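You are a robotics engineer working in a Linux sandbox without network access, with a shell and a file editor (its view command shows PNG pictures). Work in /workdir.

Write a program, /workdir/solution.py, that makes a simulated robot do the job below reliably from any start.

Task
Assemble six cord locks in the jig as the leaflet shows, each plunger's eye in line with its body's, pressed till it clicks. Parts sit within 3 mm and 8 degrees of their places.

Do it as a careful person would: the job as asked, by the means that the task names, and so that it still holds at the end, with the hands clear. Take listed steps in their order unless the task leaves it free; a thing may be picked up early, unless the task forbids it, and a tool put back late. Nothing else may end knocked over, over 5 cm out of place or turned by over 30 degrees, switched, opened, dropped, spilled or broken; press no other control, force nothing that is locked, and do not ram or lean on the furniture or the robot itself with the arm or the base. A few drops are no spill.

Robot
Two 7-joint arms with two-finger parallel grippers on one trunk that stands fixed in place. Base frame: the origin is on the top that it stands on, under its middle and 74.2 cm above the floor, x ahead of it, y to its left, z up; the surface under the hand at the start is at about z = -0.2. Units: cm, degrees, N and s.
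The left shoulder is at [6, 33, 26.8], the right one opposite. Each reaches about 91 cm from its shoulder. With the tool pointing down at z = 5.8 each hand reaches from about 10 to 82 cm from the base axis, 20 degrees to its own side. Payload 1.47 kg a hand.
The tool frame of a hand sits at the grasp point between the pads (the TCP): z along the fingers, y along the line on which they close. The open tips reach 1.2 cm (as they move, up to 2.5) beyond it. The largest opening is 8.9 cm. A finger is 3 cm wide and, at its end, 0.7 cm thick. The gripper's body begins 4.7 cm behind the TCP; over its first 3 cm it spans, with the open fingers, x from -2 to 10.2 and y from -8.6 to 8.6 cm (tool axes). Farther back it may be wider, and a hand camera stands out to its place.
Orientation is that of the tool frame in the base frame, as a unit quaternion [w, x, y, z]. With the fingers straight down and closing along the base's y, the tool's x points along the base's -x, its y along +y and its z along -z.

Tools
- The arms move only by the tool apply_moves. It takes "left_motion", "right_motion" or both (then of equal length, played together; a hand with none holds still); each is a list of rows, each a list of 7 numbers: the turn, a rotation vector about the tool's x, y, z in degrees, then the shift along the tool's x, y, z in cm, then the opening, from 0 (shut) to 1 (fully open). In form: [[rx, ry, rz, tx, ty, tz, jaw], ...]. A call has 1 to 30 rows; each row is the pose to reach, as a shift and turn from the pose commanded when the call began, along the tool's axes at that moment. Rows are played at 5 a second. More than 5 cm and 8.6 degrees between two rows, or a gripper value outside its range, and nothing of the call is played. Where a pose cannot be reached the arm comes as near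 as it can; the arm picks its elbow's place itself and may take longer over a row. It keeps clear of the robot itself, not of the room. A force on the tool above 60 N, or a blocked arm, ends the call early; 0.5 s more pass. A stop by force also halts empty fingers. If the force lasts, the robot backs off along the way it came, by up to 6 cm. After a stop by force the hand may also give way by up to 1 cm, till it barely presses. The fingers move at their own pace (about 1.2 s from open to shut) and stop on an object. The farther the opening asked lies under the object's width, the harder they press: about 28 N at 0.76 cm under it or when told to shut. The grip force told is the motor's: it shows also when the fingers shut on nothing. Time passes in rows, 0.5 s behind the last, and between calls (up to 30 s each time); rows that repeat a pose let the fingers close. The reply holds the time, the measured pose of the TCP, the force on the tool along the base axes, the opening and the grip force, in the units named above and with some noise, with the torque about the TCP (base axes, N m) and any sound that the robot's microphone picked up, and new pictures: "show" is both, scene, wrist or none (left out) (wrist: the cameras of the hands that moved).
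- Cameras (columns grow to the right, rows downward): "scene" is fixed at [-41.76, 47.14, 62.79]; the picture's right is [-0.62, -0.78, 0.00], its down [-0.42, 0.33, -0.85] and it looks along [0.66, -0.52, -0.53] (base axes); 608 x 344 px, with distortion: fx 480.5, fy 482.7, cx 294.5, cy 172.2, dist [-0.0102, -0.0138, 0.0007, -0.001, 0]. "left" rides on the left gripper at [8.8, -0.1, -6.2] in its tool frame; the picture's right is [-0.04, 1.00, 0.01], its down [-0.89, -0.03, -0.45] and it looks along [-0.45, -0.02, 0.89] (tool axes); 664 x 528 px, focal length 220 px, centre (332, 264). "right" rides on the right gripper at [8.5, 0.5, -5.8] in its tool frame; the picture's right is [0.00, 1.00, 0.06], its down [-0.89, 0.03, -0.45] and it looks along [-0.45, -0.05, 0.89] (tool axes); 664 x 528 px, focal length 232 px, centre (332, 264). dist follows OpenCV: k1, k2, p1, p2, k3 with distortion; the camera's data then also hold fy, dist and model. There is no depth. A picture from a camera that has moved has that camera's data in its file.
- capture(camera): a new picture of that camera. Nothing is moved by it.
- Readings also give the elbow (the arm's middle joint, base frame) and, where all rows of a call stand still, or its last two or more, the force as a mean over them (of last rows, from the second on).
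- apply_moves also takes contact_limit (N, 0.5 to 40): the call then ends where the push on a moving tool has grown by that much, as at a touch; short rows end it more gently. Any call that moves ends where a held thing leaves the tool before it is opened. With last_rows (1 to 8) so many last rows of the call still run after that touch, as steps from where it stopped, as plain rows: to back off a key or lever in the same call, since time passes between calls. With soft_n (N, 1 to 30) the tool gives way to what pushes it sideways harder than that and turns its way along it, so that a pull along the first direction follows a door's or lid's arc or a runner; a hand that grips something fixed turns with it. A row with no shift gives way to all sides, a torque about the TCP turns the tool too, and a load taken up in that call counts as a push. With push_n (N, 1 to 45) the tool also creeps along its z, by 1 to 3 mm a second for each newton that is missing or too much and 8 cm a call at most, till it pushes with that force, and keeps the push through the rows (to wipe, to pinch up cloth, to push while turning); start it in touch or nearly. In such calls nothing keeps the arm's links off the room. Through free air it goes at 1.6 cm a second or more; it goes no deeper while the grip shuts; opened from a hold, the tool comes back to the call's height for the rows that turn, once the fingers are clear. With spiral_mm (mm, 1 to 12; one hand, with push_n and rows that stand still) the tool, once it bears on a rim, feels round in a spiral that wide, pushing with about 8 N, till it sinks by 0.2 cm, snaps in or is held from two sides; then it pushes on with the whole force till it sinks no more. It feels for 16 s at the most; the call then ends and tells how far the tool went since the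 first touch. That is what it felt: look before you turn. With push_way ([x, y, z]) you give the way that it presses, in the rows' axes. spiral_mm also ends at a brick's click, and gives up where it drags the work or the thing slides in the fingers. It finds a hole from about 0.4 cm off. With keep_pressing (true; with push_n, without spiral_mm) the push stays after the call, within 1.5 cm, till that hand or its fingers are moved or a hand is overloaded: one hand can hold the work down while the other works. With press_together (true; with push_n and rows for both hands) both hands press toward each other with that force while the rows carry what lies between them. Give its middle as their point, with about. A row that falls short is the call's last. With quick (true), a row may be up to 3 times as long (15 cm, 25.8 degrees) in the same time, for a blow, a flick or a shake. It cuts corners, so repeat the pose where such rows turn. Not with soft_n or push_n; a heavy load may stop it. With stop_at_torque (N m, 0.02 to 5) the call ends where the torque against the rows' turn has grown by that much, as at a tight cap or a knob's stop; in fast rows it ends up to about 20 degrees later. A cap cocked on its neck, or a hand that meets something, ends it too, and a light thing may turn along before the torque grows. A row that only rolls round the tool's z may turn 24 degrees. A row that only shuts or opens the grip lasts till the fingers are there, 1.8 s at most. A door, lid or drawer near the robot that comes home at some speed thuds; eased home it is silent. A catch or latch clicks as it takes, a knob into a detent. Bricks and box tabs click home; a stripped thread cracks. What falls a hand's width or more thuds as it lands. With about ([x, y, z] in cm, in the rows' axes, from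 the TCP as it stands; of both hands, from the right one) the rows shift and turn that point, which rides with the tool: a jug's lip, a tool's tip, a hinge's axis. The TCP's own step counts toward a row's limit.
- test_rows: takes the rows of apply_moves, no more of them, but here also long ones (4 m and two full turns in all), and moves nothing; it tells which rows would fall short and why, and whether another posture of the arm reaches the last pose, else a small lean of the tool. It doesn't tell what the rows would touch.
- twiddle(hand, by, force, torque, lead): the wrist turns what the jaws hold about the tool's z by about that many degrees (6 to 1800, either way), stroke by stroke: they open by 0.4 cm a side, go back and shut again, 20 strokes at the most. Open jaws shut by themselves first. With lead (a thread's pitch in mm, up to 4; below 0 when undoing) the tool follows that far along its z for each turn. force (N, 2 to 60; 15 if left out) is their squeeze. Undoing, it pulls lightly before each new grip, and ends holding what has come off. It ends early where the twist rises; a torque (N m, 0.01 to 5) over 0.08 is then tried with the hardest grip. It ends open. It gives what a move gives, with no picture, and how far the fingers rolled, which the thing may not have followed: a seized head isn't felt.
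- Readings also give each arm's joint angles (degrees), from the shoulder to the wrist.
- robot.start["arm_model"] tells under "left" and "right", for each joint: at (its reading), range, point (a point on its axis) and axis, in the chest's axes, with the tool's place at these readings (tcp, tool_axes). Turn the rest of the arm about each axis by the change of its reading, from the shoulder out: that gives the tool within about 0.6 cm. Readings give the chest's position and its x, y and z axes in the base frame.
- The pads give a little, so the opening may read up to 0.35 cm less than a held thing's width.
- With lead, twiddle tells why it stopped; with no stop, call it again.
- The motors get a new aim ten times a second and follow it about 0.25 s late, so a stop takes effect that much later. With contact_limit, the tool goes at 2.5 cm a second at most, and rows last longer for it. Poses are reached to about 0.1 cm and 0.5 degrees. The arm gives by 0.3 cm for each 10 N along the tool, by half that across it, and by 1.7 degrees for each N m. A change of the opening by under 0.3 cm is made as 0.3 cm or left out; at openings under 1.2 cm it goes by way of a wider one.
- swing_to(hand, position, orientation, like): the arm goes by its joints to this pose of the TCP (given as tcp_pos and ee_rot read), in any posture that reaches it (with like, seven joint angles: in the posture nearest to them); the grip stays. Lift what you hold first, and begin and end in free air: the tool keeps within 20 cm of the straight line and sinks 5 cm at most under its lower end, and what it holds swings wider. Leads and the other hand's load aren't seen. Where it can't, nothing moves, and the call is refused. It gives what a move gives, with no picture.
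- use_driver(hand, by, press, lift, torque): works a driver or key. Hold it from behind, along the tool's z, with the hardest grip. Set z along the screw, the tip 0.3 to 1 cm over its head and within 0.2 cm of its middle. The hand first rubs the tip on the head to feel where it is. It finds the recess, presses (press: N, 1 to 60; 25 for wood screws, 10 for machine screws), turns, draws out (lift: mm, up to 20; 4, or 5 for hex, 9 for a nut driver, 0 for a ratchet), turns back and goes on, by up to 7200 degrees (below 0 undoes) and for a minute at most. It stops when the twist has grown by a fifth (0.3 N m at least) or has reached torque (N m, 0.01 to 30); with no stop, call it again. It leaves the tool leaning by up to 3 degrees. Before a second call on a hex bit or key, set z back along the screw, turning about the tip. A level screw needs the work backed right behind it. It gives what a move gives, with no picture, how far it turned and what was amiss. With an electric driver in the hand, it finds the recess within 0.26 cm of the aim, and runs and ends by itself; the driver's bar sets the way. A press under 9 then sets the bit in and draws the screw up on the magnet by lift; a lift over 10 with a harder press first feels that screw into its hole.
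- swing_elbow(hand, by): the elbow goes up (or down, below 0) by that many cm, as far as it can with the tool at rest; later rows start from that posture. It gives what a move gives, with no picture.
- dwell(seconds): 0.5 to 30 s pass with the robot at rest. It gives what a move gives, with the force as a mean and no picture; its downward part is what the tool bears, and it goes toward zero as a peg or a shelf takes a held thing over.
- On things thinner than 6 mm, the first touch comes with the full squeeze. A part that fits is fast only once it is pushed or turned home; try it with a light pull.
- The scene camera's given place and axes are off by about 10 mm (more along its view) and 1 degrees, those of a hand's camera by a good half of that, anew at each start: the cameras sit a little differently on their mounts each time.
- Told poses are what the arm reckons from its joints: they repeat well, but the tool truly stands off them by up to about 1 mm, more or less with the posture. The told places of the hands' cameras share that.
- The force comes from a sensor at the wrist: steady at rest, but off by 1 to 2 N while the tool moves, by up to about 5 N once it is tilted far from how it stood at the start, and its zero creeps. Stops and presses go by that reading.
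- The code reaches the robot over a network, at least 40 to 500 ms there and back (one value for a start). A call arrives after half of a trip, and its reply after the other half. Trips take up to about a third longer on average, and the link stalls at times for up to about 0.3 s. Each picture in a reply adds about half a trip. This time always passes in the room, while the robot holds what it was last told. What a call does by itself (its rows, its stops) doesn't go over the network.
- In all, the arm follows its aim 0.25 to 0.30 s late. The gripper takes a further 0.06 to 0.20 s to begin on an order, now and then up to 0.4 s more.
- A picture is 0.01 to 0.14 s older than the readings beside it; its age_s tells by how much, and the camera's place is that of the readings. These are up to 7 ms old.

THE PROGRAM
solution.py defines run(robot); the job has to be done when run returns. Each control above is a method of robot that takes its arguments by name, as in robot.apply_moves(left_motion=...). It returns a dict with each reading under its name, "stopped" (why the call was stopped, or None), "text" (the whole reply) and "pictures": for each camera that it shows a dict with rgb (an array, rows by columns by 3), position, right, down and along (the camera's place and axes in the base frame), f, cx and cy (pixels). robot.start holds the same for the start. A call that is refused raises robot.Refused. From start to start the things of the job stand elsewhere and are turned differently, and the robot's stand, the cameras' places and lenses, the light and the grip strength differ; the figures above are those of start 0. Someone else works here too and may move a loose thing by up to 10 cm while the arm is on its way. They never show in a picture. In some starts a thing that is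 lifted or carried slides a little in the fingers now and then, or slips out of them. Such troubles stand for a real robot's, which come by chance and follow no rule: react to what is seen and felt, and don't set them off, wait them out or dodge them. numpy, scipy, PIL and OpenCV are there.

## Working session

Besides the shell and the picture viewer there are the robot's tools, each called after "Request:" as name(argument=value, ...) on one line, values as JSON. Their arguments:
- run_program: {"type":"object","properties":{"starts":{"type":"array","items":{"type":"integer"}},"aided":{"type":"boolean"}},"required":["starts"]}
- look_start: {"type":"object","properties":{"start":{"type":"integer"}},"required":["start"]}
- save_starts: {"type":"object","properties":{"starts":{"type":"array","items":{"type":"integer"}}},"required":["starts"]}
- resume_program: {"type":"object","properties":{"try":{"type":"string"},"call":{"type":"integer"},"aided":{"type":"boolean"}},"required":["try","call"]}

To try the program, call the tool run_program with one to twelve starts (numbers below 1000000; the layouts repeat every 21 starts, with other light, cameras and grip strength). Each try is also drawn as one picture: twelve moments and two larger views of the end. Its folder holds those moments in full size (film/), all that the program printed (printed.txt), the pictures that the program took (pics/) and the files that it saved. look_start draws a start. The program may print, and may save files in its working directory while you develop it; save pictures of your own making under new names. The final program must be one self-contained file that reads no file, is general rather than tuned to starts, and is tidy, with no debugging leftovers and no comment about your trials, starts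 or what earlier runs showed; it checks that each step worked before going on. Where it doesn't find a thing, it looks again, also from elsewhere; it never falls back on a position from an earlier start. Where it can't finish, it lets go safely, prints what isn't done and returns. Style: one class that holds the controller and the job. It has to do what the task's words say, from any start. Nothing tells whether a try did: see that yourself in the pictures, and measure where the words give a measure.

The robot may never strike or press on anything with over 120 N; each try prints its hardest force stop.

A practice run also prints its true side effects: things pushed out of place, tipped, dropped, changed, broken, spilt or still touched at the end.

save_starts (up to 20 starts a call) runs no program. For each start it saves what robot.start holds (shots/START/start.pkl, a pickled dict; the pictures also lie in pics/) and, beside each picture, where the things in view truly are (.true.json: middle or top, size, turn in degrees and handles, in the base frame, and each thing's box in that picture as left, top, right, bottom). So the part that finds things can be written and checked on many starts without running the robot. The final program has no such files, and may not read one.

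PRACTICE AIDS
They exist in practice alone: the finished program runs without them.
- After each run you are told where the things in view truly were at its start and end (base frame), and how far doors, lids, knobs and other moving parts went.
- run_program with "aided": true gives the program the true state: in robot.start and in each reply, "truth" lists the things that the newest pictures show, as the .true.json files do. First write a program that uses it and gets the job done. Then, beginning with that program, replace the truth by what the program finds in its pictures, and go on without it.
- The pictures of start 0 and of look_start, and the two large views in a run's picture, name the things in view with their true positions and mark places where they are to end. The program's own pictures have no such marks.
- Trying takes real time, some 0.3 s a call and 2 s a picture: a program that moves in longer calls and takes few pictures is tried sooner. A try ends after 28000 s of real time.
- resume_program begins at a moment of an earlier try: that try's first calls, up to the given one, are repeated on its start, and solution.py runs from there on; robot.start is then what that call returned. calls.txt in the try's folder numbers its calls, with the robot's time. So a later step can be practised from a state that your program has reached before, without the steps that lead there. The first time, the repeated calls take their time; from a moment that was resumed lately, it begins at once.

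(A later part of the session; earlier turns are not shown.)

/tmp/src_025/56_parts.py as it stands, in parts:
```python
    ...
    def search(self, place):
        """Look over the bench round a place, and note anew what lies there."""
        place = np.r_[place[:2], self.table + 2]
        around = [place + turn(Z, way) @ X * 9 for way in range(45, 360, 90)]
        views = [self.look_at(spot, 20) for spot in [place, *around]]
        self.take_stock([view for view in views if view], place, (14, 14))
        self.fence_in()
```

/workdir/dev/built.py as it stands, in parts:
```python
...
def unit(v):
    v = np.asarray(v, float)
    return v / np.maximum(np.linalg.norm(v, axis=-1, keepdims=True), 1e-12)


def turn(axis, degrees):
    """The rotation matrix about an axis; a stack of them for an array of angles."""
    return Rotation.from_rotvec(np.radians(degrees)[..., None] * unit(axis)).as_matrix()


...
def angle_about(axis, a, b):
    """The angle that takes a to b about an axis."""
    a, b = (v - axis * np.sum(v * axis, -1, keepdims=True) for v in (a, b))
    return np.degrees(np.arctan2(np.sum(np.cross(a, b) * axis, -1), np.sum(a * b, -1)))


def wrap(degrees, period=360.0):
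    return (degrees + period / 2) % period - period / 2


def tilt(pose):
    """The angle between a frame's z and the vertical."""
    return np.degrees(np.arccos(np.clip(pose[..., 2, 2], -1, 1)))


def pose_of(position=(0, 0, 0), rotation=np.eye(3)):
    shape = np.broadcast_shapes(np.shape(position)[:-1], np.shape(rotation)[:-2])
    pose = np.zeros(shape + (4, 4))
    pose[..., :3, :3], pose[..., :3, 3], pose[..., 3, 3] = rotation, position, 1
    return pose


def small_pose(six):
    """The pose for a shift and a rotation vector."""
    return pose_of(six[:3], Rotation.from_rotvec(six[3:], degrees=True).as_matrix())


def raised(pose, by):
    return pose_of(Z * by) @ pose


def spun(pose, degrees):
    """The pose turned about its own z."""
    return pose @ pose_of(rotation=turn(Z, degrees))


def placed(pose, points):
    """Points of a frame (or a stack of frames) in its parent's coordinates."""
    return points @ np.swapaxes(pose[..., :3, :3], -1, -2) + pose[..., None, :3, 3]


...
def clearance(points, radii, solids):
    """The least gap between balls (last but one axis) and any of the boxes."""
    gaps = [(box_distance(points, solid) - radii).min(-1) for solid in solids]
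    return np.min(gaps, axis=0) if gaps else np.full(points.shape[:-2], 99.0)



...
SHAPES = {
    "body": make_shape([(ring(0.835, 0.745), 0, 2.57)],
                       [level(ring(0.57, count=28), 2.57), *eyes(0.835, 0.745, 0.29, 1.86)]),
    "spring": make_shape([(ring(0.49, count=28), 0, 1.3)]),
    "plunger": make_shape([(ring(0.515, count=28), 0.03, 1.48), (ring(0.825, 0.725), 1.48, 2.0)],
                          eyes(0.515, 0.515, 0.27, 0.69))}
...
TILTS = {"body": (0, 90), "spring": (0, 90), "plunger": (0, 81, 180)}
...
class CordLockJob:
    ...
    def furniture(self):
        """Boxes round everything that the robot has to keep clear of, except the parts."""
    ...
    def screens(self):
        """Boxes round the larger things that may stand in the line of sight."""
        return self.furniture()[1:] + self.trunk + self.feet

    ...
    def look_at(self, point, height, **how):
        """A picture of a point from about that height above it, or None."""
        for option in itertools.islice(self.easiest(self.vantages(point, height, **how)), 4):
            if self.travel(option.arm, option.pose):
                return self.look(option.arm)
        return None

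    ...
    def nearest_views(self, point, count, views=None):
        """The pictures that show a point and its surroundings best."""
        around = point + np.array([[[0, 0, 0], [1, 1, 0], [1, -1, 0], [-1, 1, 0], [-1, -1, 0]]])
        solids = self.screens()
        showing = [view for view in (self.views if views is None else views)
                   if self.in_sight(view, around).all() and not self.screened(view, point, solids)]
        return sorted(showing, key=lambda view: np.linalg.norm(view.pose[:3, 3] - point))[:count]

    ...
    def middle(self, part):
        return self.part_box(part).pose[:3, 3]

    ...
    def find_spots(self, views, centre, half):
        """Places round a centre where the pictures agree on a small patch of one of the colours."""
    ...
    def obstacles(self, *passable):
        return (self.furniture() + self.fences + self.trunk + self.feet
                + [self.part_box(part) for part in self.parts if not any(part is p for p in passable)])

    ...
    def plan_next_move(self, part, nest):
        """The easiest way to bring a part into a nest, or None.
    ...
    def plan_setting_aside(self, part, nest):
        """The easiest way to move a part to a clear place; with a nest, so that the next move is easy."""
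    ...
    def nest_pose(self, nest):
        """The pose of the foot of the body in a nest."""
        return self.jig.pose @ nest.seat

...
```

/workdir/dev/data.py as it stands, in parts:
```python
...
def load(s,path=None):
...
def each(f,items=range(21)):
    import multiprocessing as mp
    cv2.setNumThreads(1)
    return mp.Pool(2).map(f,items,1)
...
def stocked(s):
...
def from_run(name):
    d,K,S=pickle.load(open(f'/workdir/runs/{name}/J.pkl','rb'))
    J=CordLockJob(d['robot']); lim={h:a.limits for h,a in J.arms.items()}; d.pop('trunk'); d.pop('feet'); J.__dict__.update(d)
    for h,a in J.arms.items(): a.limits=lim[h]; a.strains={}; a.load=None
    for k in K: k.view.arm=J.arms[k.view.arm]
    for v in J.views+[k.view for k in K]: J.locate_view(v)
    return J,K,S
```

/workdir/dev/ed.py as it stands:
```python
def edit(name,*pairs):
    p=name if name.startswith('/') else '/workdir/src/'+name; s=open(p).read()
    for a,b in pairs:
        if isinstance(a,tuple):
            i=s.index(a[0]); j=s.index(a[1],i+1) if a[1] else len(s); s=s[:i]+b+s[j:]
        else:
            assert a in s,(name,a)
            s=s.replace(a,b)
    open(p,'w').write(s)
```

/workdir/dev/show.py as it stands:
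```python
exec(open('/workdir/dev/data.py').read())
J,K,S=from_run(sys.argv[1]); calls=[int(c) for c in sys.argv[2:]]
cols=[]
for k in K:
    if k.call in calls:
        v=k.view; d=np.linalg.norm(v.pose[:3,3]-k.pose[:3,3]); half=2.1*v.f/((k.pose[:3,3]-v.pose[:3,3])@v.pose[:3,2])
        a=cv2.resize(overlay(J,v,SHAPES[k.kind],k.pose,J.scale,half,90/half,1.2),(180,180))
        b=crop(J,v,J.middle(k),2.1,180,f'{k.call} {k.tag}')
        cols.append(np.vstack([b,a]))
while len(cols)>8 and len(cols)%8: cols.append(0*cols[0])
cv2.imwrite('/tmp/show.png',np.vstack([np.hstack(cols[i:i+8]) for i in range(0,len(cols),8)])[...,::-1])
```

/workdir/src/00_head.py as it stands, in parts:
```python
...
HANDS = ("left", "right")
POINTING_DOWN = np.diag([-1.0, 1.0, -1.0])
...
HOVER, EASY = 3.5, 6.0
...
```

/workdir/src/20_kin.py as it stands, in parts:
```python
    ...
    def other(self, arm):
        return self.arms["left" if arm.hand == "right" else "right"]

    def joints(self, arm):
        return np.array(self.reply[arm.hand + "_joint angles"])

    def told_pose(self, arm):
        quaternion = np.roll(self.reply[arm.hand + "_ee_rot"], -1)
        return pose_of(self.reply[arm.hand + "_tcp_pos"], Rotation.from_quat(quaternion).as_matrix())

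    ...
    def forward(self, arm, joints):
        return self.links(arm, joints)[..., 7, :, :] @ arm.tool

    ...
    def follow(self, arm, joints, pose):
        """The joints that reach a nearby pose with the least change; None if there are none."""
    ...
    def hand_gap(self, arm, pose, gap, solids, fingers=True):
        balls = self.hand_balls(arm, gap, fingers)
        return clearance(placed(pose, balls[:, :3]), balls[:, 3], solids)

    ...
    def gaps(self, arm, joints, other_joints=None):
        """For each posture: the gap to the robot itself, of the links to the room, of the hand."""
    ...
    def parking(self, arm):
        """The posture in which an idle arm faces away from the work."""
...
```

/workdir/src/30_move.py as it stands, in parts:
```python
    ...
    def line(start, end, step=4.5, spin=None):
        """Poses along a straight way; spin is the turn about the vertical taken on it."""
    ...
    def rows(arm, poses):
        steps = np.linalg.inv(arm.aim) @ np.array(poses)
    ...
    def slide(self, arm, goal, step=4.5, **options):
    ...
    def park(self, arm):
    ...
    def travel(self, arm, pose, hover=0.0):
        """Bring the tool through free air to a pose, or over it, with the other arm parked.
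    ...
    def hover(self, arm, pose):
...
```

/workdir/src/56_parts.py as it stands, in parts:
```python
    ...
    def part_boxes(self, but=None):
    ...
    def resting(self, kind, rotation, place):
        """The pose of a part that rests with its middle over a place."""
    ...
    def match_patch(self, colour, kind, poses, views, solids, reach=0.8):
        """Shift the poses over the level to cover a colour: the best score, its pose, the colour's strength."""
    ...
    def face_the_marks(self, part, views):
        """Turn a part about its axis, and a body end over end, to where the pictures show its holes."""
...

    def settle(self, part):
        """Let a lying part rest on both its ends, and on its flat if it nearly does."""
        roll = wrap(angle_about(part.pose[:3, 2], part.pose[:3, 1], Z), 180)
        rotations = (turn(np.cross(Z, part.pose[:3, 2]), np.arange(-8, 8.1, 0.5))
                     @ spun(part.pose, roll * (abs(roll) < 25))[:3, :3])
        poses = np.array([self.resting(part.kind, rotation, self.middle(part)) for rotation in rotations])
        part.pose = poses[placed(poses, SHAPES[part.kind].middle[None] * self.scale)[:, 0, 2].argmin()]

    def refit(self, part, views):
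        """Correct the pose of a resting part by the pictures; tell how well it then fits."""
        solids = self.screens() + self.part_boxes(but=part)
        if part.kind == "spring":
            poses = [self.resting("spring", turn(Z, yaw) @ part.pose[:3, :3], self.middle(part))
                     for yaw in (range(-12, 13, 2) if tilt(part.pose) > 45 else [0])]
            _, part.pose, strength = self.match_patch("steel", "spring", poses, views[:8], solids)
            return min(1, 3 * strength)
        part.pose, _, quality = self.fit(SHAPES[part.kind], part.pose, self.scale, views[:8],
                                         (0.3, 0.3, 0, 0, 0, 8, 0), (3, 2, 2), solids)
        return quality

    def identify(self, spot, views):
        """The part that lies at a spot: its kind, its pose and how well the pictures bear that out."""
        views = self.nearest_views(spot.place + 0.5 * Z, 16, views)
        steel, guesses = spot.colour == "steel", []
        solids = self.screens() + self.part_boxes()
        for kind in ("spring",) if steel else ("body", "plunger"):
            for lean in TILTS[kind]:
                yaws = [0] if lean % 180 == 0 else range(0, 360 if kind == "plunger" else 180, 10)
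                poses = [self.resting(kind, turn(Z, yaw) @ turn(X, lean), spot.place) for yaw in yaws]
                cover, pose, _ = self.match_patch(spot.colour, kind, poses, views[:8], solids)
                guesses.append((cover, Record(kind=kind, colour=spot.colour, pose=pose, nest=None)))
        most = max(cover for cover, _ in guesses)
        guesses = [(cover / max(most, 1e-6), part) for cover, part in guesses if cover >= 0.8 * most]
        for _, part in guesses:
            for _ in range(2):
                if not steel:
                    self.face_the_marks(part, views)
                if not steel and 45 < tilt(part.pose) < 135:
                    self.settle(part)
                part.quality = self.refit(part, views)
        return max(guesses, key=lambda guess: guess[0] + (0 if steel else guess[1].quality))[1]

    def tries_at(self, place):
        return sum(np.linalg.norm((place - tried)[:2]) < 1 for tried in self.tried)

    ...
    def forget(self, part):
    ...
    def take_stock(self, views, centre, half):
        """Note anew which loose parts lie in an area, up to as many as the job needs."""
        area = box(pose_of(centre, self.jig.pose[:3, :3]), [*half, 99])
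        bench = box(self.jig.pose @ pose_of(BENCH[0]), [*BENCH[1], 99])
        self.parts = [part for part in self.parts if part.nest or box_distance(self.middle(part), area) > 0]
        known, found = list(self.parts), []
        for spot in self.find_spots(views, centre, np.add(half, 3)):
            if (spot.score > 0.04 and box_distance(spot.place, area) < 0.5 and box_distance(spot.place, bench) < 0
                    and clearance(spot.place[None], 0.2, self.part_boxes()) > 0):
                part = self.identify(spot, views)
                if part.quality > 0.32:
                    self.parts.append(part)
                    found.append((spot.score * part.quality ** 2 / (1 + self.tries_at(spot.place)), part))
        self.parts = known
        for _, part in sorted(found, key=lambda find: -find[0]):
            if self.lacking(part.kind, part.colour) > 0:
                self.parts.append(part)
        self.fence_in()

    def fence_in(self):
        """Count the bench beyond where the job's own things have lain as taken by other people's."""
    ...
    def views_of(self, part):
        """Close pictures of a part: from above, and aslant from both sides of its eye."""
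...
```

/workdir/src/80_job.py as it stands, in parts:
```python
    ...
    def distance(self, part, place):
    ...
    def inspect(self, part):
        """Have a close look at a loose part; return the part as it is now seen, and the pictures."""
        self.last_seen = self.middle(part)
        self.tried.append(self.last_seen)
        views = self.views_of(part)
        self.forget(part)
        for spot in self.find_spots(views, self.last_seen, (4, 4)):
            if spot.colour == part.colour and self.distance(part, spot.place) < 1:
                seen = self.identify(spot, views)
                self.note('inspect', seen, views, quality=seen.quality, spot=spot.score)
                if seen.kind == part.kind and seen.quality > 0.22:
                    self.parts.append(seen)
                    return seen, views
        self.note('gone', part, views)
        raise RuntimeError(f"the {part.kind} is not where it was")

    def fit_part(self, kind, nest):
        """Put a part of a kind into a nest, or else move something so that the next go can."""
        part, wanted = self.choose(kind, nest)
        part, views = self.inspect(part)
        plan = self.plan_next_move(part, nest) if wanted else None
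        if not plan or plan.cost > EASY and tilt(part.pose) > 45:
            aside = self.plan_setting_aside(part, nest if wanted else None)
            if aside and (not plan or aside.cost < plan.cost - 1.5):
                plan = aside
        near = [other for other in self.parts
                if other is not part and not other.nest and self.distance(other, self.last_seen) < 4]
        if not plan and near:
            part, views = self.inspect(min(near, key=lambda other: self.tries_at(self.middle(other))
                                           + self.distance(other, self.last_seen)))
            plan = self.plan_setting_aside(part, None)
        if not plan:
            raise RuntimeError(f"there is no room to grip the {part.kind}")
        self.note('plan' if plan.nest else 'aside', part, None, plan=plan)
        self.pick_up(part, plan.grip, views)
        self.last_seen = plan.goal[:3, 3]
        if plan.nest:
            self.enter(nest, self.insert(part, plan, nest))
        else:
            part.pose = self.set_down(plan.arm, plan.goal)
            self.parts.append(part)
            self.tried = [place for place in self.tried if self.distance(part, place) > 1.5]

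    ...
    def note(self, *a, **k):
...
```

Request:
run_program(starts=[3,12,16,20,7,13], aided=true)

```text
start 3: the program ran to its end; ended at 1552 s after 794 calls; force stops 0; side effects: none; picture: runs/032_start3/film.png
truly, at the start (base frame, cm): cord lock body middle [30.6, -16.2, 0.8], turned 165.0 degrees; small spring middle [42.5, -1.1, 0.2], turned -139.0 degrees; cord lock body middle [31.0, -12.8, 0.8], turned 82.0 degrees; small spring middle [20.3, -15.5, 0.2], turned -71.0 degrees; cord lock body middle [31.8, -27.3, 0.8], turned -127.0 degrees; small spring middle [45.0, -15.0, 0.2], turned -5.0 degrees; cord lock body middle [25.8, -27.6, 0.8], turned 175.0 degrees; small spring middle [19.1, 2.3, 0.2], turned -162.0 degrees; cord lock body middle [14.1, 11.4, 0.8], turned 137.0 degrees; small spring middle [20.1, -21.6, 0.2], turned 7.0 degrees; cord lock body middle [25.4, -9.3, 0.8], turned -40.0 degrees; small spring middle [32.5, -32.2, 0.2], turned 45.0 degrees; loose plunger middle [44.0, 25.4, 0.2], turned -34.0 degrees; loose plunger middle [17.8, 10.5, 0.2], turned 67.0 degrees; loose plunger middle [23.7, 1.6, 0.2], turned -69.0 degrees; loose plunger middle [15.4, -2.0, 0.2], turned 68.0 degrees
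truly, at the end (base frame, cm): cord lock body middle [27.6, 1.0, 1.4], turned -89.0 degrees; cord lock body middle [26.9, 15.8, 1.4], turned 93.0 degrees; loose plunger middle [27.6, 1.0, 2.6], turned -88.0 degrees; loose plunger middle [26.9, 15.8, 2.6], turned 93.0 degrees; loose plunger middle [27.8, -2.7, 2.6], turned -90.0 degrees
cpu 177 clicked 6 refused 0 / 33 mishaps 1

start 12: the program ran to its end; ended at 1351 s after 637 calls; force stops 0; side effects: none; picture: runs/032_start12/film.png
truly, at the start (base frame, cm): cord lock body middle [14.8, -1.9, 0.3], turned -102.0 degrees; small spring middle [25.5, -8.5, -0.3], turned -170.0 degrees; cord lock body middle [5.5, -9.3, 0.3], turned 14.0 degrees; cord lock body middle [34.9, -9.2, 0.3], turned -177.0 degrees; cord lock body middle [20.9, -38.3, 0.3], turned 154.0 degrees; small spring middle [18.8, -18.9, -0.3], turned 1.0 degrees; cord lock body middle [36.2, -33.7, 0.3], turned -63.0 degrees; cord lock body middle [22.5, -26.8, 0.3], turned -35.0 degrees; small spring middle [19.5, -32.4, -0.3], turned -98.0 degrees; loose plunger middle [15.7, -17.1, -0.3], turned -135.0 degrees; loose plunger middle [34.8, -21.1, -0.3], turned 167.0 degrees; loose plunger middle [23.9, -13.8, -0.3], turned 123.0 degrees; loose plunger middle [33.5, 25.2, -0.3], turned -30.0 degrees; loose plunger middle [25.2, 7.7, 0.6], turned -27.0 degrees; loose plunger middle [40.9, 1.5, -0.3], turned -88.0 degrees; plunger rack middle [34.1, 3.9, 1.2], turned -102.0 degrees
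truly, at the end (base frame, cm): cord lock body middle [25.2, 7.4, 0.9], turned -102.0 degrees; cord lock body middle [24.3, 3.6, 0.9], turned 78.0 degrees; cord lock body middle [23.5, -0.1, 0.9], turned -103.0 degrees; small spring middle [10.0, -25.7, -0.3], turned 67.0 degrees; cord lock body middle [22.8, -3.8, 0.9], turned 79.0 degrees; cord lock body middle [22.0, -7.5, 0.9], turned -102.0 degrees; cord lock body middle [21.2, -11.3, 0.9], turned 80.0 degrees; loose plunger middle [15.7, -17.1, -0.3], turned -135.0 degrees; loose plunger middle [34.8, -21.1, -0.3], turned 167.0 degrees; loose plunger middle [23.9, -13.8, -0.3], turned 123.0 degrees; loose plunger middle [33.5, 25.2, -0.3], turned -30.0 degrees; loose plunger middle [23.8, 22.6, 0.0], turned -63.0 degrees; loose plunger middle [40.9, 1.5, -0.3], turned -88.0 degrees; press nest middle [10.0, -53.5, -2.0], turned -87.0 degrees; spring rack middle [29.0, -20.5, -0.3], turned -102.0 degrees
cpu 1033 clicked 0 refused 5 / 45 mishaps 112

start 16: the program ran to its end; ended at 1981 s after 861 calls; force stops 0; side effects: none; picture: runs/032_start16/film.png
truly, at the start (base frame, cm): cord lock body middle [31.7, -25.8, 1.0], turned 175.0 degrees; cord lock body middle [1.4, -20.6, 1.0], turned 70.0 degrees; small spring middle [21.5, -36.0, 0.3], turned -35.0 degrees; cord lock body middle [1.0, -7.9, 1.0], turned -145.0 degrees; cord lock body middle [23.8, -24.7, 1.0], turned -59.0 degrees; small spring middle [38.1, -0.6, 0.3], turned -68.0 degrees; cord lock body middle [35.8, -25.4, 1.0], turned -68.0 degrees; loose plunger middle [27.4, 20.4, 0.3], turned 108.0 degrees; loose plunger middle [41.3, 25.8, 0.3], turned -50.0 degrees; loose plunger middle [24.7, 26.6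, 0.3], turned 122.0 degrees; loose plunger middle [28.7, 6.4, 0.4], turned 25.0 degrees; loose plunger middle [45.8, 12.3, 0.3], turned 88.0 degrees; loose plunger middle [9.3, 15.3, 0.3], turned 171.0 degrees; leaflet middle [53.0, -11.3, 12.1], turned -101.0 degrees; spring rack middle [31.7, -11.7, 0.4], turned -95.0 degrees; plunger rack middle [33.9, 13.2, 0.4], turned -95.0 degrees
truly, at the end (base frame, cm): cord lock body middle [23.1, 0.5, 1.6], turned 85.0 degrees; cord lock body middle [24.1, 11.7, 1.6], turned -95.0 degrees; cord lock body middle [23.8, 8.0, 1.6], turned -95.0 degrees; cord lock body middle [23.5, 4.2, 1.6], turned -95.0 degrees; cord lock body middle [24.5, 15.5, 1.6], turned 85.0 degrees; cord lock body middle [22.8, -3.2, 1.6], turned -95.0 degrees; loose plunger middle [23.1, 0.5, 2.8], turned -93.0 degrees; loose plunger middle [22.8, -3.2, 2.8], turned -90.0 degrees; loose plunger middle [23.8, 8.0, 2.8], turned 85.0 degrees; loose plunger middle [23.5, 4.2, 2.8], turned -94.0 degrees; loose plunger middle [24.5, 15.5, 2.8], turned -95.0 degrees; loose plunger middle [24.1, 11.7, 2.8], turned 82.0 degrees
cpu 180 clicked 6 refused 1 / 47 mishaps 3

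start 20: the program ran to its end; ended at 2158 s after 1140 calls; force stops 0; side effects: none; picture: runs/032_start20/film.png
truly, at the start (base frame, cm): cord lock body middle [20.1, 10.1, 0.9], turned -64.0 degrees; small spring middle [28.0, -7.5, 0.3], turned 74.0 degrees; cord lock body middle [9.5, 1.1, 0.9], turned -74.0 degrees; small spring middle [30.4, 4.9, 0.3], turned -49.0 degrees; cord lock body middle [18.8, -3.9, 0.9], turned -82.0 degrees; small spring middle [30.1, 1.1, 0.3], turned 113.0 degrees; cord lock body middle [28.3, -27.1, 0.9], turned -2.0 degrees; small spring middle [39.9, -28.4, 0.3], turned -177.0 degrees; cord lock body middle [15.8, -16.4, 0.9], turned 126.0 degrees; small spring middle [41.2, 19.4, 0.3], turned 125.0 degrees; cord lock body middle [25.8, -10.4, 0.9], turned -18.0 degrees; small spring middle [24.8, -7.7, 0.3], turned 30.0 degrees; loose plunger middle [24.9, -23.2, 0.3], turned -176.0 degrees; loose plunger middle [39.4, 16.1, 0.3], turned -133.0 degrees; loose plunger middle [38.2, 31.8, 0.3], turned 47.0 degrees; loose plunger middle [51.2, 30.0, 0.3], turned -37.0 degrees
truly, at the end (base frame, cm): cord lock body middle [25.4, 3.7, 1.4], turned 86.0 degrees; cord lock body middle [25.2, 0.2, 1.4], turned -94.0 degrees; cord lock body middle [25.8, 10.8, 1.4], turned -94.0 degrees; cord lock body middle [25.6, 7.2, 1.4], turned 87.0 degrees; cord lock body middle [26.3, 17.7, 1.4], turned 86.0 degrees; cord lock body middle [26.1, 14.3, 1.4], turned 87.0 degrees; loose plunger middle [25.4, 3.7, 2.6], turned -92.0 degrees; loose plunger middle [26.1, 14.3, 2.6], turned -92.0 degrees; loose plunger middle [25.6, 7.2, 2.6], turned -95.0 degrees; loose plunger middle [25.8, 10.8, 2.6],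 turned -95.0 degrees; loose plunger middle [26.3, 17.7, 2.6], turned -97.0 degrees; loose plunger middle [25.2, 0.2, 2.6], turned -92.0 degrees
cpu 287 clicked 6 refused 13 / 87 mishaps 10

start 7: the program ran to its end; ended at 1651 s after 809 calls; force stops 0; side effects: none; picture: runs/032_start7/film.png
truly, at the start (base frame, cm): cord lock body middle [19.5, 1.2, 0.6], turned -173.0 degrees; small spring middle [44.4, -20.3, 0.0], turned -23.0 degrees; cord lock body middle [22.8, -14.2, 0.6], turned -139.0 degrees; small spring middle [26.4, -29.4, 0.0], turned 100.0 degrees; cord lock body middle [5.5, -14.3, 0.6], turned 98.0 degrees; small spring middle [32.2, -21.6, 0.0], turned 51.0 degrees; cord lock body middle [42.3, -17.0, 0.6], turned -133.0 degrees; small spring middle [30.7, 3.7, 0.0], turned -32.0 degrees; cord lock body middle [13.8, 2.8, 0.6], turned 125.0 degrees; small spring middle [40.0, -28.7, 0.0], turned 157.0 degrees; cord lock body middle [44.1, -3.3, 0.6], turned 93.0 degrees; small spring middle [31.1, -16.3, 0.0], turned -131.0 degrees; loose plunger middle [32.1, -5.1, 0.0], turned -96.0 degrees; loose plunger middle [19.5, 15.6, 0.0], turned 73.0 degrees; loose plunger middle [42.0, 2.8, 0.0], turned -67.0 degrees; loose plunger middle [28.8, 6.5, 0.0], turned 164.0 degrees
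truly, at the end (base frame, cm): cord lock body middle [27.3, -9.4, 1.2], turned 95.0 degrees; cord lock body middle [26.6, -2.1, 1.2], turned 96.0 degrees; cord lock body middle [26.3, 1.4, 1.2], turned -85.0 degrees; cord lock body middle [27.0, -5.8, 1.2], turned 95.0 degrees; cord lock body middle [26.0, 5.0, 1.2], turned -86.0 degrees; loose plunger middle [26.6, -2.1, 2.4], turned -86.0 degrees; loose plunger middle [27.0, -5.8, 2.4], turned 96.0 degrees; loose plunger middle [27.3, -9.4, 2.4], turned -85.0 degrees
cpu 161 clicked 6 refused 1 / 48 mishaps 0

start 13: the program ran to its end; ended at 1720 s after 794 calls; force stops 0; side effects: none; picture: runs/032_start13/film.png
truly, at the start (base frame, cm): cord lock body middle [8.2, -11.4, 1.2], turned 149.0 degrees; small spring middle [30.8, 2.7, 0.5], turned -55.0 degrees; cord lock body middle [27.2, 6.4, 1.2], turned -90.0 degrees; small spring middle [28.1, 1.6, 0.3], turned -94.0 degrees; cord lock body middle [24.9, -12.9, 1.2], turned -7.0 degrees; small spring middle [36.2, -23.6, 0.5], turned 82.0 degrees; cord lock body middle [38.7, -8.7, 1.2], turned 28.0 degrees; small spring middle [19.4, 5.4, 0.5], turned -73.0 degrees; cord lock body middle [17.7, -20.2, 1.2], turned -38.0 degrees; small spring middle [20.5, -4.5, 0.5], turned 145.0 degrees; cord lock body middle [23.0, -27.1, 1.2], turned 12.0 degrees; loose plunger middle [25.2, 36.9, 0.5], turned -33.0 degrees; loose plunger middle [38.0, -19.6, 0.5], turned 99.0 degrees; loose plunger middle [14.0, 16.9, 0.5], turned 122.0 degrees; loose plunger middle [14.3, 11.7, 0.5], turned -36.0 degrees; loose plunger middle [39.2, 17.4, 0.5], turned 30.0 degrees
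truly, at the end (base frame, cm): cord lock body middle [23.6, 20.2, 1.8], turned 89.0 degrees; cord lock body middle [23.4, 0.2, 1.8], turned -90.0 degrees; cord lock body middle [23.5, 12.2, 1.8], turned 89.0 degrees; cord lock body middle [23.5, 8.2, 1.8], turned -90.0 degrees; cord lock body middle [23.5, 4.2, 1.8], turned 89.0 degrees; cord lock body middle [23.6, 16.2, 1.8], turned -91.0 degrees; loose plunger middle [23.5, 4.2, 3.2], turned -90.0 degrees; loose plunger middle [23.4, 0.2, 3.2], turned -92.0 degrees; loose plunger middle [23.5, 12.2, 3.2], turned 88.0 degrees; loose plunger middle [23.5, 8.2, 3.2], turned -92.0 degrees; loose plunger middle [23.6, 20.2, 3.2], turned -90.0 degrees; loose plunger middle [23.6, 16.2, 3.2], turned 90.0 degrees
cpu 179 clicked 6 refused 0 / 48 mishaps 1
```

```bash
cd /workdir; cat > dev/lg.sh <<'E'
# usage: lg.sh run pattern before after
grep -v " press \| bore " runs/$1/log.txt | grep -B${3:-3} -A${4:-1} "$2" | sed 's/  */ /g; s/ jigyaw [-0-9.]*//; s/ goal .*//; s/\. / /g; s/\.\]/]/g; s/go_on_with>//; s/quality/q/' | cut -c1-150
E
sh dev/lg.sh 032_start12 "Mishap" 4 1 | head -40; echo; sh dev/lg.sh 032_start16 "Mishap" 3 1 | head -24; echo; sh dev/lg.sh 032_start13 "Mishap" 3 1 | head
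```

```text
#400 885s hover steel spring [25.5 -8.4 -0.3] err [-0.03 0.07 -0.04] tilt 0/0 dyaw -10.0 q=1.0 moved=0.04
#406 900s over steel spring [22 -7.5 5.8] err [ 0.05 0.02 -0 ] tilt 0/0 dyaw -10.1 
#408 904s lower steel spring [22 -7.5 5.8] x=0.0 y=0.0 short=0.03 depth=0.55 force=[ 0.3 -0.4 0 ] stop=False
#418 924s inspect steel spring [ 10 -25.7 -0.3] err [ 0.04 -0.02 -0.04] tilt 0/0 dyaw -67.0 q=1.0 spot=0.19
Mishap: there is no room to grip the spring
#418 at fit_part
#436 960s inspect steel spring [ 10 -25.7 -0.3] err [ 0.03 0.01 -0.04] tilt 0/0 dyaw -67.0 q=1.0 spot=0.2
Mishap: there is no room to grip the spring
#436 at fit_part
#454 995s inspect steel spring [ 10.1 -25.7 -0.3] err [ 0.05 0.03 -0.04] tilt 0/0 dyaw -67.0 q=1.0 spot=0.19
Mishap: there is no room to grip the spring
#454 at fit_part
#472 1030s inspect steel spring [ 10 -25.7 -0.3] err [ 0.02 0.02 -0.04] tilt 0/0 dyaw -67.0 q=1.0 spot=0.21
Mishap: there is no room to grip the spring
#472 at fit_part
#532 1154s inspect steel spring [ 10 -25.7 -0.3] err [ 0.04 -0.01 -0.04] tilt 0/0 dyaw -67.0 q=1.0 spot=0.23
Mishap: there is no room to grip the spring
#532 at fit_part
#550 1189s inspect steel spring [ 10 -25.7 -0.3] err [ 0.02 0.01 -0.04] tilt 0/0 dyaw -67.0 q=1.0 spot=0.19
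Mishap: there is no room to grip the spring
#550 at fit_part
#568 1222s inspect steel spring [ 10 -25.7 -0.3] err [ 0.04 -0 -0.04] tilt 0/0 dyaw -67.0 q=1.0 spot=0.21
Mishap: there is no room to grip the spring
#568 at fit_part
#586 1256s inspect steel spring [ 10 -25.7 -0.3] err [ 0.02 0.01 -0.04] tilt 0/0 dyaw -67.0 q=1.0 spot=0.2
Mishap: there is no room to grip the spring
#586 at fit_part
#592 1275s inspect steel spring [ 10 -25.7 -0.3] err [ 0.03 -0.01 -0.04] tilt 0/0 dyaw -67.0 q=1.0 spot=0.2
Mishap: there is no room to grip the spring
#592 at fit_part
#610 1311s inspect steel spring [ 10 -25.7 -0.3] err [ 0.02 -0.01 -0.04] tilt 0/0 dyaw -67.0 q=1.0 spot=0.21
Mishap: there is no room to grip the spring
#610 at fit_part
#630 1348s gone steel spring [ -3.9 -34.1 -0.5] err [-13.92 -8.37 -0.2 ] tilt 90/0 dyaw -71.0 
Mishap: the spring is not where it was
#630 at fit_part>inspect
Mishap: no camera can look into nest 6
#632 at recover>count_parts
Mishap: no camera can look into nest 6
#632 at recover>count_parts

#258 624s inspect steel spring [ 17.1 -14.6 0.3] err [ 0.04 -0.05 0.01] tilt 0/0 dyaw -39.0 q=1.0 spot=0.11
#258 624s plan steel spring [ 17.1 -14.6 0.3] left cost 1.6 lean 0/0 camz 0.0 open 0.9 load [0 0 3.16]
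#264 645s hover steel spring [ 17.1 -14.6 0.3] err [ 1.64 -9.65 0.01] tilt 0/0 dyaw -39.0 q=0.0 moved=0.0
Mishap: the spring is not where it was
#264 at fit_part>pick_up
--
#338 819s lower steel spring [23.9 7.9 6.3] x=0.0 y=0.0 short=0.01 depth=0.54 force=[0.7 0.3 0.4] stop=False
#348 838s inspect steel spring [ 9 -5.8 0.3] err [ 0.07 -0.01 0.01] tilt 0/0 dyaw 5.0 q=0.91 spot=0.09
#348 838s plan steel spring [ 9 -5.8 0.3] left cost 4.2 lean 15/15 camz -0.3 open 0.9 load [ 0.28 -0 3.13]
Mishap: the arm found no free way
#350 at fit_part>pick_up>hover
--
#400 972s lower steel spring [23.2 0.4 6.4] x=0.0 y=0.0 short=0.06 depth=0.54 force=[0.6 0.8 0.2] stop=False
#412 1000s inspect steel spring [ 13.1 -25.4 0.3] err [ 0.02 -0 0.01] tilt 0/0 dyaw 73.0 q=1.0 spot=0.15
#412 1000s plan steel spring [ 13.1 -25.4 0.3] left cost 5.1 lean 15/15 camz -0.3 open 0.9 load [0.28 0 3.27]
Mishap: the arm found no free way
#412 at fit_part>pick_up>hover

#138 315s plan red body [ 25 -12.9 1.1] left cost 0.2 lean 0/0 camz 0.0 open 0.9 load [0 0 4.25]
#141 325s hover red body [ 25 -12.9 1.1] err [ 0.05 -0.02 -0.08] tilt 0/0 dyaw 0.5 q=0.75 moved=0.03
#146 !! apply_moves stopped in row 27 (left hand): the held thing left the tool; the commanded pose is now the measured one None
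Mishap: the part slipped out of the fingers
#146 at fit_part>insert>hover>travel>play>arrived>arrived
```

```bash
cd /workdir && sh dev/lg.sh 032_start20 "Mishap" 2 1 | head -50; grep -c short runs/032*/log.txt; grep -h "short [lr]" runs/032*/log.txt | wc -l
```

```text
#117 250s inspect red body [9.5 1 0.9] err [ 0 -0.07 -0.03] tilt 0/0 dyaw 4.6 q=0.56 spot=0.61
#117 250s plan red body [9.5 1 0.9] right cost 3.5 lean 30/30 camz -0.5 open 0.9 load [1.49 0 3.74]
Mishap: the arm found no free way
#119 at fit_part>pick_up>hover
--
#240 511s exam yellow body [25.6 7.3 1.4] err [ 0.02 -0.04 0.05] tilt 1/0 dyaw 1.0 q=0.68
#246 520s gone blue body [20 10.1 0.9] err [-0.05 -0.04 -0.03] tilt 0/0 dyaw 1.9 
Mishap: the body is not where it was
#246 at fit_part>inspect
#264 551s gone blue body [20.1 10.1 0.9] err [-0.05 -0 -0.03] tilt 0/0 dyaw 0.5 
Mishap: the body is not where it was
#264 at fit_part>inspect
#282 582s gone blue body [20 10.1 0.9] err [-0.05 -0.01 -0.03] tilt 0/0 dyaw 10.9 
Mishap: the body is not where it was
#282 at fit_part>inspect
#300 612s gone blue body [20 10.1 0.9] err [-0.06 -0 -0.03] tilt 0/0 dyaw -0.2 
Mishap: the body is not where it was
#300 at fit_part>inspect
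#355 729s gone blue body [20.1 10.1 0.9] err [-0.05 -0.01 -0.03] tilt 0/0 dyaw -0.7 
Mishap: the body is not where it was
#355 at fit_part>inspect
--
#412 825s inspect red body [9.5 1 0.9] err [-0.02 -0.07 -0.03] tilt 0/0 dyaw -0.4 q=0.58 spot=0.8
#412 825s plan red body [9.5 1 0.9] left cost 3.3 lean 30/30 camz -0.5 open 0.9 load [1.49 0 3.74]
Mishap: the arm found no free way
#414 at fit_part>pick_up>hover
#431 872s inspect red body [9.5 1 0.9] err [ 0.02 -0.06 -0.03] tilt 0/0 dyaw 0.3 q=0.68 spot=0.61
#431 872s plan red body [9.5 1 0.9] right cost 3.6 lean 30/30 camz 0.5 open 0.9 load [-1.49 -0 3.74]
Mishap: the arm found no free way
#433 at fit_part>pick_up>hover
--
#697 1389s hover red plunger [ 19.7 -16.3 0.3] err [-0.03 -0 -0.02] tilt 82/81 dyaw -0.5 q=0.62 moved=0.12
#702 !! apply_moves stopped in row 3 (right hand): the held thing left the tool; the commanded pose is now the measured one None
Mishap: the part slipped out of the fingers
#702 at fit_part>insert>hover>travel>swing>play>arrived>arrived
--
#844 1642s plan yellow plunger [ 19.7 -16.2 0.3] right cost 5.3 lean 38/44 camz -0.6 open 0.9 load [ 0.1 -0 3.4]
#849 1653s hover yellow plunger [ 19.7 -16.2 0.3] err [ 0.02 -0.03 -0.02] tilt 82/81 dyaw 0.3 q=0.67 moved=0.15
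Mishap: the arm found no free way
#853 at fit_part>insert>hover
runs/032_start12/log.txt:12
runs/032_start13/log.txt:20
runs/032_start16/log.txt:22
runs/032_start20/log.txt:19
runs/032_start3/log.txt:18
runs/032_start7/log.txt:26
1
```

```bash
cd /workdir && cat > dev/t42.py <<'E'
exec(open('/workdir/dev/data.py').read())
np.set_printoptions(precision=2, suppress=True, linewidth=200)
J,K,S=from_run(sys.argv[1])
for call in map(int,sys.argv[2:]):
    ks=[k for k in K if k.call==call and k.tag=='gone']; k=ks[0]; J.parts=k.parts; V=[x.view for x in ks]
    print(call,[(v.arm.hand,(v.pose[:3,3]-J.middle(k)).round()) for v in V],[(s.colour,(s.place-J.middle(k))[:2],round(float(s.score),2)) for s in J.find_spots(V,J.middle(k),(4,4))])
E
python3 dev/t42.py 032_start20 246 264; python3 dev/show.py 032_start20 246; sh dev/lg.sh 032_start20 "^#355 at" 0 3
```

```text
246 [('right', array([11., -1., 12.])), ('right', array([ -5., -10.,  12.])), ('right', array([-0.,  0., 12.]))] [('blue', array([-1.98, -3.69]), 0.27), ('steel', array([-0.7 , -0.01]), 0.15)]
264 [('right', array([11., -2., 12.])), ('right', array([ -5., -10.,  12.])), ('right', array([-0., -0., 12.]))] [('blue', array([-1.99, -3.84]), 0.27), ('steel', array([-0.7 , -0.01]), 0.05)]
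#355 at fit_part>inspect
#373 758s inspect blue body [20 10.1 0.9] err [-0.07 -0.01 -0.03] tilt 0/0 dyaw 3.6 q=0.64 spot=0.25
#373 758s plan blue body [20 10.1 0.9] right cost 0.1 lean 0/0 camz 0.0 open 0.9 load [0 0 4]
#375 763s hover blue body [20 10.1 0.9] err [-0.07 -0.01 -0.03] tilt 0/0 dyaw 3.6 q=0.75 moved=0.05
```

View /tmp/show.png

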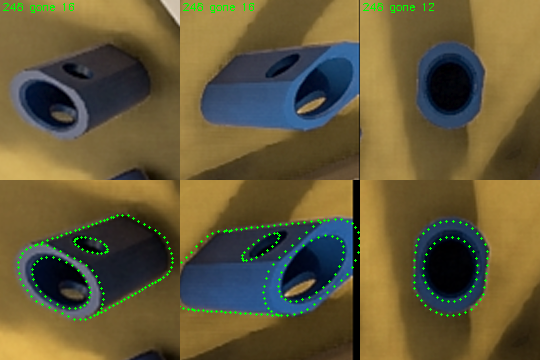

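```bash
cd /workdir && ls shots | tr '\n' ' '; ls runs | grep "start2[12]"; python3 - <<'E'
import json,glob
for s in (0,21,1,22):
    T={}
    for f in glob.glob(f'/workdir/shots/{s}/**/*.true.json',recursive=True):
        d=json.load(open(f)); d=d if isinstance(d,list) else d.get('things',d)
        for t in d:
            if t['name'] in('cord lock body','loose plunger'): T[tuple(round(x) for x in t['centre'][:2])]=(t['name'][0],round(t['yaw']),t['size'][2])
    print(s,sorted(T.items())[:7])
E
```

```text
0 1 10 11 12 13 14 15 16 17 18 19 2 20 21 22 3 4 5 6 7 8 9 0 [((3, 10), ('c', 50, 2.6)), ((11, 6), ('l', 107, 2.0)), ((16, 11), ('c', 127, 2.6)), ((18, 30), ('l', 150, 2.0)), ((25, 37), ('l', 139, 2.0)), ((26, -21), ('c', 176, 2.6)), ((28, -2), ('l', 179, 2.0))]
21 [((3, 10), ('c', 50, 2.6)), ((8, -7), ('c', -130, 2.6)), ((11, 6), ('l', 107, 2.0)), ((16, 11), ('c', 127, 2.6)), ((18, 31), ('l', 150, 2.0)), ((25, 37), ('l', 139, 2.0)), ((26, -21), ('c', 176, 2.6))]
1 [((14, -1), ('c', -178, 2.7)), ((20, -7), ('l', 112, 2.0)), ((23, 9), ('c', -89, 2.7)), ((26, 21), ('l', 168, 2.0)), ((28, 30), ('l', -98, 2.0)), ((31, -15), ('c', 104, 2.7)), ((32, -35), ('c', -123, 2.7))]
22 [((14, -1), ('c', -178, 2.7)), ((20, -7), ('l', 112, 2.0)), ((23, 9), ('c', -89, 2.7)), ((26, 20), ('l', 168, 2.0)), ((28, 29), ('l', -98, 2.0)), ((31, -15), ('c', 104, 2.7)), ((32, -35), ('c', -123, 2.7))]
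```

```bash
cd /workdir && python3 - <<'E'
exec(open('dev/ed.py').read())
edit('56_parts.py',(("    def settle","    def refit"),'''    def settle(self, part):
        """Let a part come to rest; one that lies nearly on its flat is taken to lie on it."""
        roll = wrap(angle_about(part.pose[:3, 2], part.pose[:3, 1], Z), 180)
        pose = spun(part.pose, roll * (abs(roll) < 25 and 45 < tilt(part.pose) < 135))
        poses = np.array([self.resting(part.kind, rotation, self.middle(part)) for rotation in
                          turn(np.cross(Z, pose[:3, 2]), np.arange(-18, 18.1, 0.5)) @ pose[:3, :3]])
        part.pose = poses[placed(poses, SHAPES[part.kind].middle[None] * self.scale)[:, 0, 2].argmin()]

'''),
(("    def identify","    def tries_at"),'''    def identify(self, colour, place, views, expected=None):
        """The part that lies at a place: its kind, its pose and how well the pictures bear that out."""
        views = self.nearest_views(place + 0.5 * Z, 16, views)
        steel, guesses = colour == "steel", []
        solids = self.screens() + self.part_boxes()
        for kind in ("spring",) if steel else ("body", "plunger"):
            for lean in TILTS[kind]:
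                yaws = [0] if lean % 180 == 0 else range(0, 360 if kind == "plunger" else 180, 10)
                poses = [self.resting(kind, turn(Z, yaw) @ turn(X, lean), place) for yaw in yaws]
                cover, pose, _ = self.match_patch(colour, kind, poses, views[:8], solids)
                guesses.append((cover, Record(kind=kind, colour=colour, pose=pose, nest=None)))
        most = max(cover for cover, _ in guesses)
        guesses = [(cover / max(most, 1e-6), part) for cover, part in guesses if cover >= 0.8 * most]
        if expected and not steel:
            guesses.append((0.95, expected))
        for _, part in guesses:
            for _ in range(2):
                if not steel:
                    self.face_the_marks(part, views)
                    self.settle(part)
                part.quality = self.refit(part, views)
        return max(guesses, key=lambda guess: guess[0] + (0 if steel else guess[1].quality))[1]

'''),("self.identify(spot, views)","self.identify(spot.colour, spot.place, views)"))
edit('80_job.py',(("        for spot in self.find_spots(views, self.last_seen","    def fit_part"),'''        spots = [spot.place for spot in self.find_spots(views, self.last_seen, (4, 4))
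                 if spot.colour == part.colour and self.distance(part, spot.place) < 1]
        seen = self.identify(part.colour, spots[0] if spots else self.last_seen - 0.5 * Z, views, part)
        self.note('inspect', seen, views, quality=seen.quality, spot=len(spots))
        if seen.kind != part.kind or seen.quality < (0.22 if spots else 0.4) or part.kind == "spring" and not spots:
            raise RuntimeError(f"the {part.kind} is not where it was")
        self.parts.append(seen)
        return seen, views

'''))
E
cat > dev/mock.py <<'E'
exec(open('/workdir/dev/data.py').read())
np.set_printoptions(precision=1, suppress=True, linewidth=200, legacy='1.25')
class Mock:
    class Refused(Exception): pass
    def __init__(s,J): s.J=J; s.start=J.robot.start; s.n=0; s.log=[]; s.low=99
    def state(s,a,q):
        J=s.J; r=dict(J.reply); T=J.forward(a,q); h=a.hand
        r.update({h+'_joint angles':q,h+'_tcp_pos':T[:3,3],h+'_ee_rot':np.roll(Rotation.from_matrix(T[:3,:3]).as_quat(),1),h+'_finger_gap':a.gap+.5,'stopped':None}); s.n+=1
        return r
    def apply_moves(s,**k):
        J=s.J; h=[x for x in HANDS if x+'_motion' in k][0]; a=J.arms[h]; q=J.joints(a)
        for row in k[h+'_motion']:
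            n=J.follow(a,q,a.aim@small_pose(np.r_[row[3:6],row[:3]]))
            if n is None or np.any(n<a.limits[:,0]-[0,0,0,0,0,60,0]) or np.any(n>a.limits[:,1]): s.log.append('limit'); break
            g=J.gaps(a,np.array([n,q])); s.low=min(s.low,g[1][0])
            if g[0][0]<min(-1.0,g[0][1]): s.log.append('short'); break
            q=n
        return s.state(a,q)
    def swing_to(s,hand,position,like,orientation):
        J=s.J; a=J.arms[hand]
        if J.gaps(a,np.linspace(J.joints(a),like,30))[0].min()<1: s.log.append('refused'); raise s.Refused('no way')
        s.log.append('swing'); return s.state(a,np.array(like))
def mocked(s):
    J=stocked(s); J.robot=Mock(J); J.setbacks=[]; J.tried=[]
    J.look=lambda a: Record(pose=a.aim@a.mount)
    for a in J.arms.values():
        a.errors=a.errors*0; a.load=None; q=J.parking(a); q[6]=0; J.reply=J.robot.state(a,q); a.aim=J.told_pose(a)
    return J
def carry(J,p,nest):
    st='view'; plan=None
    try:
        n=len(J.views_of(p))
        if n<2: return f'{n} views',plan
        st='plan'; plan=J.plan_next_move(p,nest) or J.plan_setting_aside(p,None)
        if not plan: return 'no plan',plan
        a=plan.arm; g=plan.grip; a.gap=g.opening; st='hover'; J.hover(a,g.pose)
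        st='down'
        if not J.slide(a,g.pose,1): J.setbacks.append((a,g.pose)); return st,plan
        a.gap=g.width-.6; J.reply=J.robot.state(a,J.joints(a)); a.load=Record(middle=placed(np.linalg.inv(g.hold),SHAPES[p.kind].middle[None])[0]); J.forget(p)
        J.slide(a,raised(a.aim,HOVER),1); st='carry'; J.hover(a,plan.pose); a.load=None; J.parts.append(p)
        st='exam'
        if not J.look_at(J.nest_pose(nest)[:3,3]+2.3*Z,12): return st,plan
    except RuntimeError as e:
        for a in J.arms.values():
            if a.load: a.load=None; J.parts.append(p)
        return st,plan
    return None,plan
E
cat > dev/t43.py <<'E'
exec(open('/workdir/dev/mock.py').read())
def one(i):
    rng=np.random.default_rng(i); s=[12,16,20,0][i%4]; J=mocked(s); out=[]; t0=time.time(); N=0
    while N<6:
        c=np.array([[6,33],[6,-33],[0,0]])[rng.integers(3)]; d=rng.uniform(6,13); an=rng.uniform(-100,100)
        pl=np.r_[c,J.table]+d*turn(Z,an)@X
        if abs(pl[1])>40 or clearance((pl+Z)[None],1.1,J.trunk+J.feet+J.part_boxes()+J.furniture()[1:])<0: continue
        N+=1; kind,lean=[('spring',0),('body',0),('plunger',81)][rng.integers(3)]
        p=Record(kind=kind,colour='red',nest=None,pose=J.resting(kind,turn(Z,rng.uniform(0,360))@turn(X,lean),pl)); J.parts.append(p); J.fence_in()
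        res=[]; J.robot.log=[]
        for _ in range(4):
            r,plan=carry(J,p,J.nests[3])
            res.append(f"{r or 'ok'}"+(f':{plan.arm.hand[0]}{plan.cost:.0f}' if plan else ''))
            if not r or r=='no plan': break
        if len(res)>1 or r: print(i,N,kind,pl[:2],res,{k:J.robot.log.count(k) for k in set(J.robot.log)},flush=True)
        J.forget(p)
each(one,list(map(int,sys.argv[1:])) or range(8))
E
time python3 dev/t43.py
```

```text
1 3 plunger [ 6.5 -2.3] ['no plan'] {}
0 2 plunger [17.5 37.5] ['hover:r7', 'hover:l8', 'hover:l10', 'hover:r10'] {'swing': 9, 'short': 1, 'refused': 13}
2 2 body [ 9.4 23.7] ['hover:r5', 'ok:r6'] {'swing': 2}
2 3 plunger [8. 4.] ['hover:r10', 'hover:r10', 'hover:r12', 'hover:r13'] {}
0 5 spring [15.3 38.3] ['hover:r8', 'hover:r11', 'hover:r13', 'hover:r14'] {'swing': 4, 'short': 1, 'refused': 2}
3 1 spring [3.8 6.6] ['hover:r7', 'hover:l9', 'hover:r10', 'hover:l12'] {'swing': 3, 'refused': 1}
3 2 spring [15.  32.3] ['no plan'] {}
3 3 plunger [ 6.3 -2.5] ['no plan'] {'swing': 1}
2 6 plunger [7.2 5.8] ['carry:r6', 'carry:r6', 'carry:r6', 'carry:r6'] {'swing': 3, 'short': 2, 'refused': 27}
3 5 spring [8.2 6.7] ['hover:r2', 'ok:r2'] {'swing': 2}
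5 2 spring [ 8.2 -2.7] ['hover:l5', 'hover:l5', 'ok:l5'] {}
4 5 plunger [ 15.5 -33.2] ['no plan'] {}
6 1 spring [  4.9 -24.5] ['no plan'] {}
6 2 plunger [2.6 7. ] ['no plan'] {'swing': 2}
5 6 plunger [ -1.3 -12. ] ['carry:l1', 'ok:l1'] {'swing': 1}
6 4 body [ 8.2 -6. ] ['hover:l2', 'ok:l3'] {'swing': 2}
6 5 body [ 15.1 -31.7] ['no plan'] {}
7 3 plunger [ 5.2 -6. ] ['no plan'] {'swing': 3}
6 6 plunger [10.9 -5.7] ['hover:l11', 'hover:l14', 'hover:l17', 'hover:l20'] {'swing': 1}
7 4 plunger [  4.4 -23.2] ['no plan'] {'swing': 1}
real	1m53.235s
user	3m35.737s
sys	0m0.875s
```

```bash
cd /workdir && grep "spring \[ *10\.[0-9 ] *-25" runs/025_start12/log.txt | cut -c1-140; cat > dev/x1.py <<'E'
import re
def test(J):
    rng=np.random.default_rng(0); out=[]
    a=J.arms['right']; J.slide(a,pose_of([8,-8,3])@a.aim)
    for h,s in (('right',-1),('left',1)):
        a=J.arms[h]; a.gap=2.2; print(J.park(J.other(a)))
        for i in range(48):
            c=np.array([(6,33,0),(6,-33,0),(0,0,0)][i%3]); b=rng.uniform(-50,50)+[-45,45,0][i%3]; u=turn(Z,b)@X
            R=turn(np.cross(Z,u),rng.choice([15,30,45]))@turn(Z,b+rng.choice([0,180,180,90,270]))@POINTING_DOWN
            home=pose_of(c+17*u+9*Z,R)
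            if J.hand_gap(a,home,a.gap,J.obstacles())<2 or not J.travel(a,home): continue
            for z,side in ((1.7,0),(1.7,5),(1.7,-5),(5,0)):
                low=pose_of(c+17*u+z*Z,R); first=J.line(a.aim,low)
                goal=pose_of(c+z*Z+side*np.cross(Z,u),R)
                poses=(first+J.line(low,goal,.6))[:30]
                r=J.robot.test_rows(**J.rows(a,poses))['text']
                m=re.search(r'\(row (\d+): ([^;]*); short by ([\d.]+)',r)
                if not m or int(m[1])<=len(first): continue
                n=int(m[1]); q=J.joints(a)
                for p in poses[:n-1]+[pose_of(-float(m[3])*unit(goal[:3,3]-low[:3,3]))@poses[n-1]]:
                    q=J.follow(a,q,p) if q is not None else q
                if q is not None: out.append((h,q,J.joints(J.other(a)),m[2],None,p[:3,3]))
    pickle.dump(out,open('lim.pkl','wb'))
E
python3 dev/res.py 027_start16 612 dev/x1.py
```

```text
built
```

Request:
resume_program(try="027_start16", call=612)

```text
start 16: the program ran to its end; ended at 1943 s after 405 calls; force stops 0; side effects: none; picture: runs/033_start16/film.png
truly, at the start (base frame, cm): cord lock body middle [31.7, -25.8, 1.0], turned 175.0 degrees; cord lock body middle [1.4, -20.6, 1.0], turned 70.0 degrees; small spring middle [21.5, -36.0, 0.3], turned -35.0 degrees; cord lock body middle [1.0, -7.9, 1.0], turned -145.0 degrees; cord lock body middle [23.8, -24.7, 1.0], turned -59.0 degrees; small spring middle [38.1, -0.6, 0.3], turned -68.0 degrees; cord lock body middle [35.8, -25.4, 1.0], turned -68.0 degrees; loose plunger middle [27.4, 20.4, 0.3], turned 108.0 degrees; loose plunger middle [41.3, 25.8, 0.3], turned -50.0 degrees; loose plunger middle [24.7, 26.6, 0.3], turned 122.0 degrees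; loose plunger middle [28.7, 6.4, 0.4], turned 25.0 degrees; loose plunger middle [45.8, 12.3, 0.3], turned 88.0 degrees; loose plunger middle [9.3, 15.3, 0.3], turned 171.0 degrees; leaflet middle [53.0, -11.3, 12.1], turned -101.0 degrees; spring rack middle [31.7, -11.7, 0.4], turned -95.0 degrees; plunger rack middle [33.9, 13.2, 0.4], turned -95.0 degrees
truly, at the end (base frame, cm): cord lock body middle [23.1, 0.5, 1.6], turned 86.0 degrees; cord lock body middle [22.8, -3.2, 1.6], turned 85.0 degrees; cord lock body middle [23.8, 8.0, 1.6], turned -95.0 degrees; cord lock body middle [23.5, 4.2, 1.6], turned -96.0 degrees; cord lock body middle [24.5, 15.5, 1.6], turned -95.0 degrees; cord lock body middle [24.1, 11.7, 1.6], turned -96.0 degrees; loose plunger middle [27.4, 20.4, 0.3], turned 108.0 degrees; loose plunger middle [41.3, 25.8, 0.3], turned -50.0 degrees; loose plunger middle [24.7, 26.6, 0.3], turned 122.0 degrees; loose plunger middle [28.7, 6.4, 0.4], turned 25.0 degrees; loose plunger middle [24.5, 15.5, 2.8], turned 80.0 degrees; loose plunger middle [9.3, 15.3, 0.3], turned 171.0 degrees; spring rack middle [31.7, -11.7, 0.4], turned -95.0 degrees; plunger rack middle [33.9, 13.2, 0.4], turned -95.0 degrees; leaflet middle [53.0, -11.3, 12.1], turned -101.0 degrees; press nest middle [9.2, -50.0, -1.3], turned -127.0 degrees
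cpu 14 clicked 0 refused 0 / 20 mishaps 0
```

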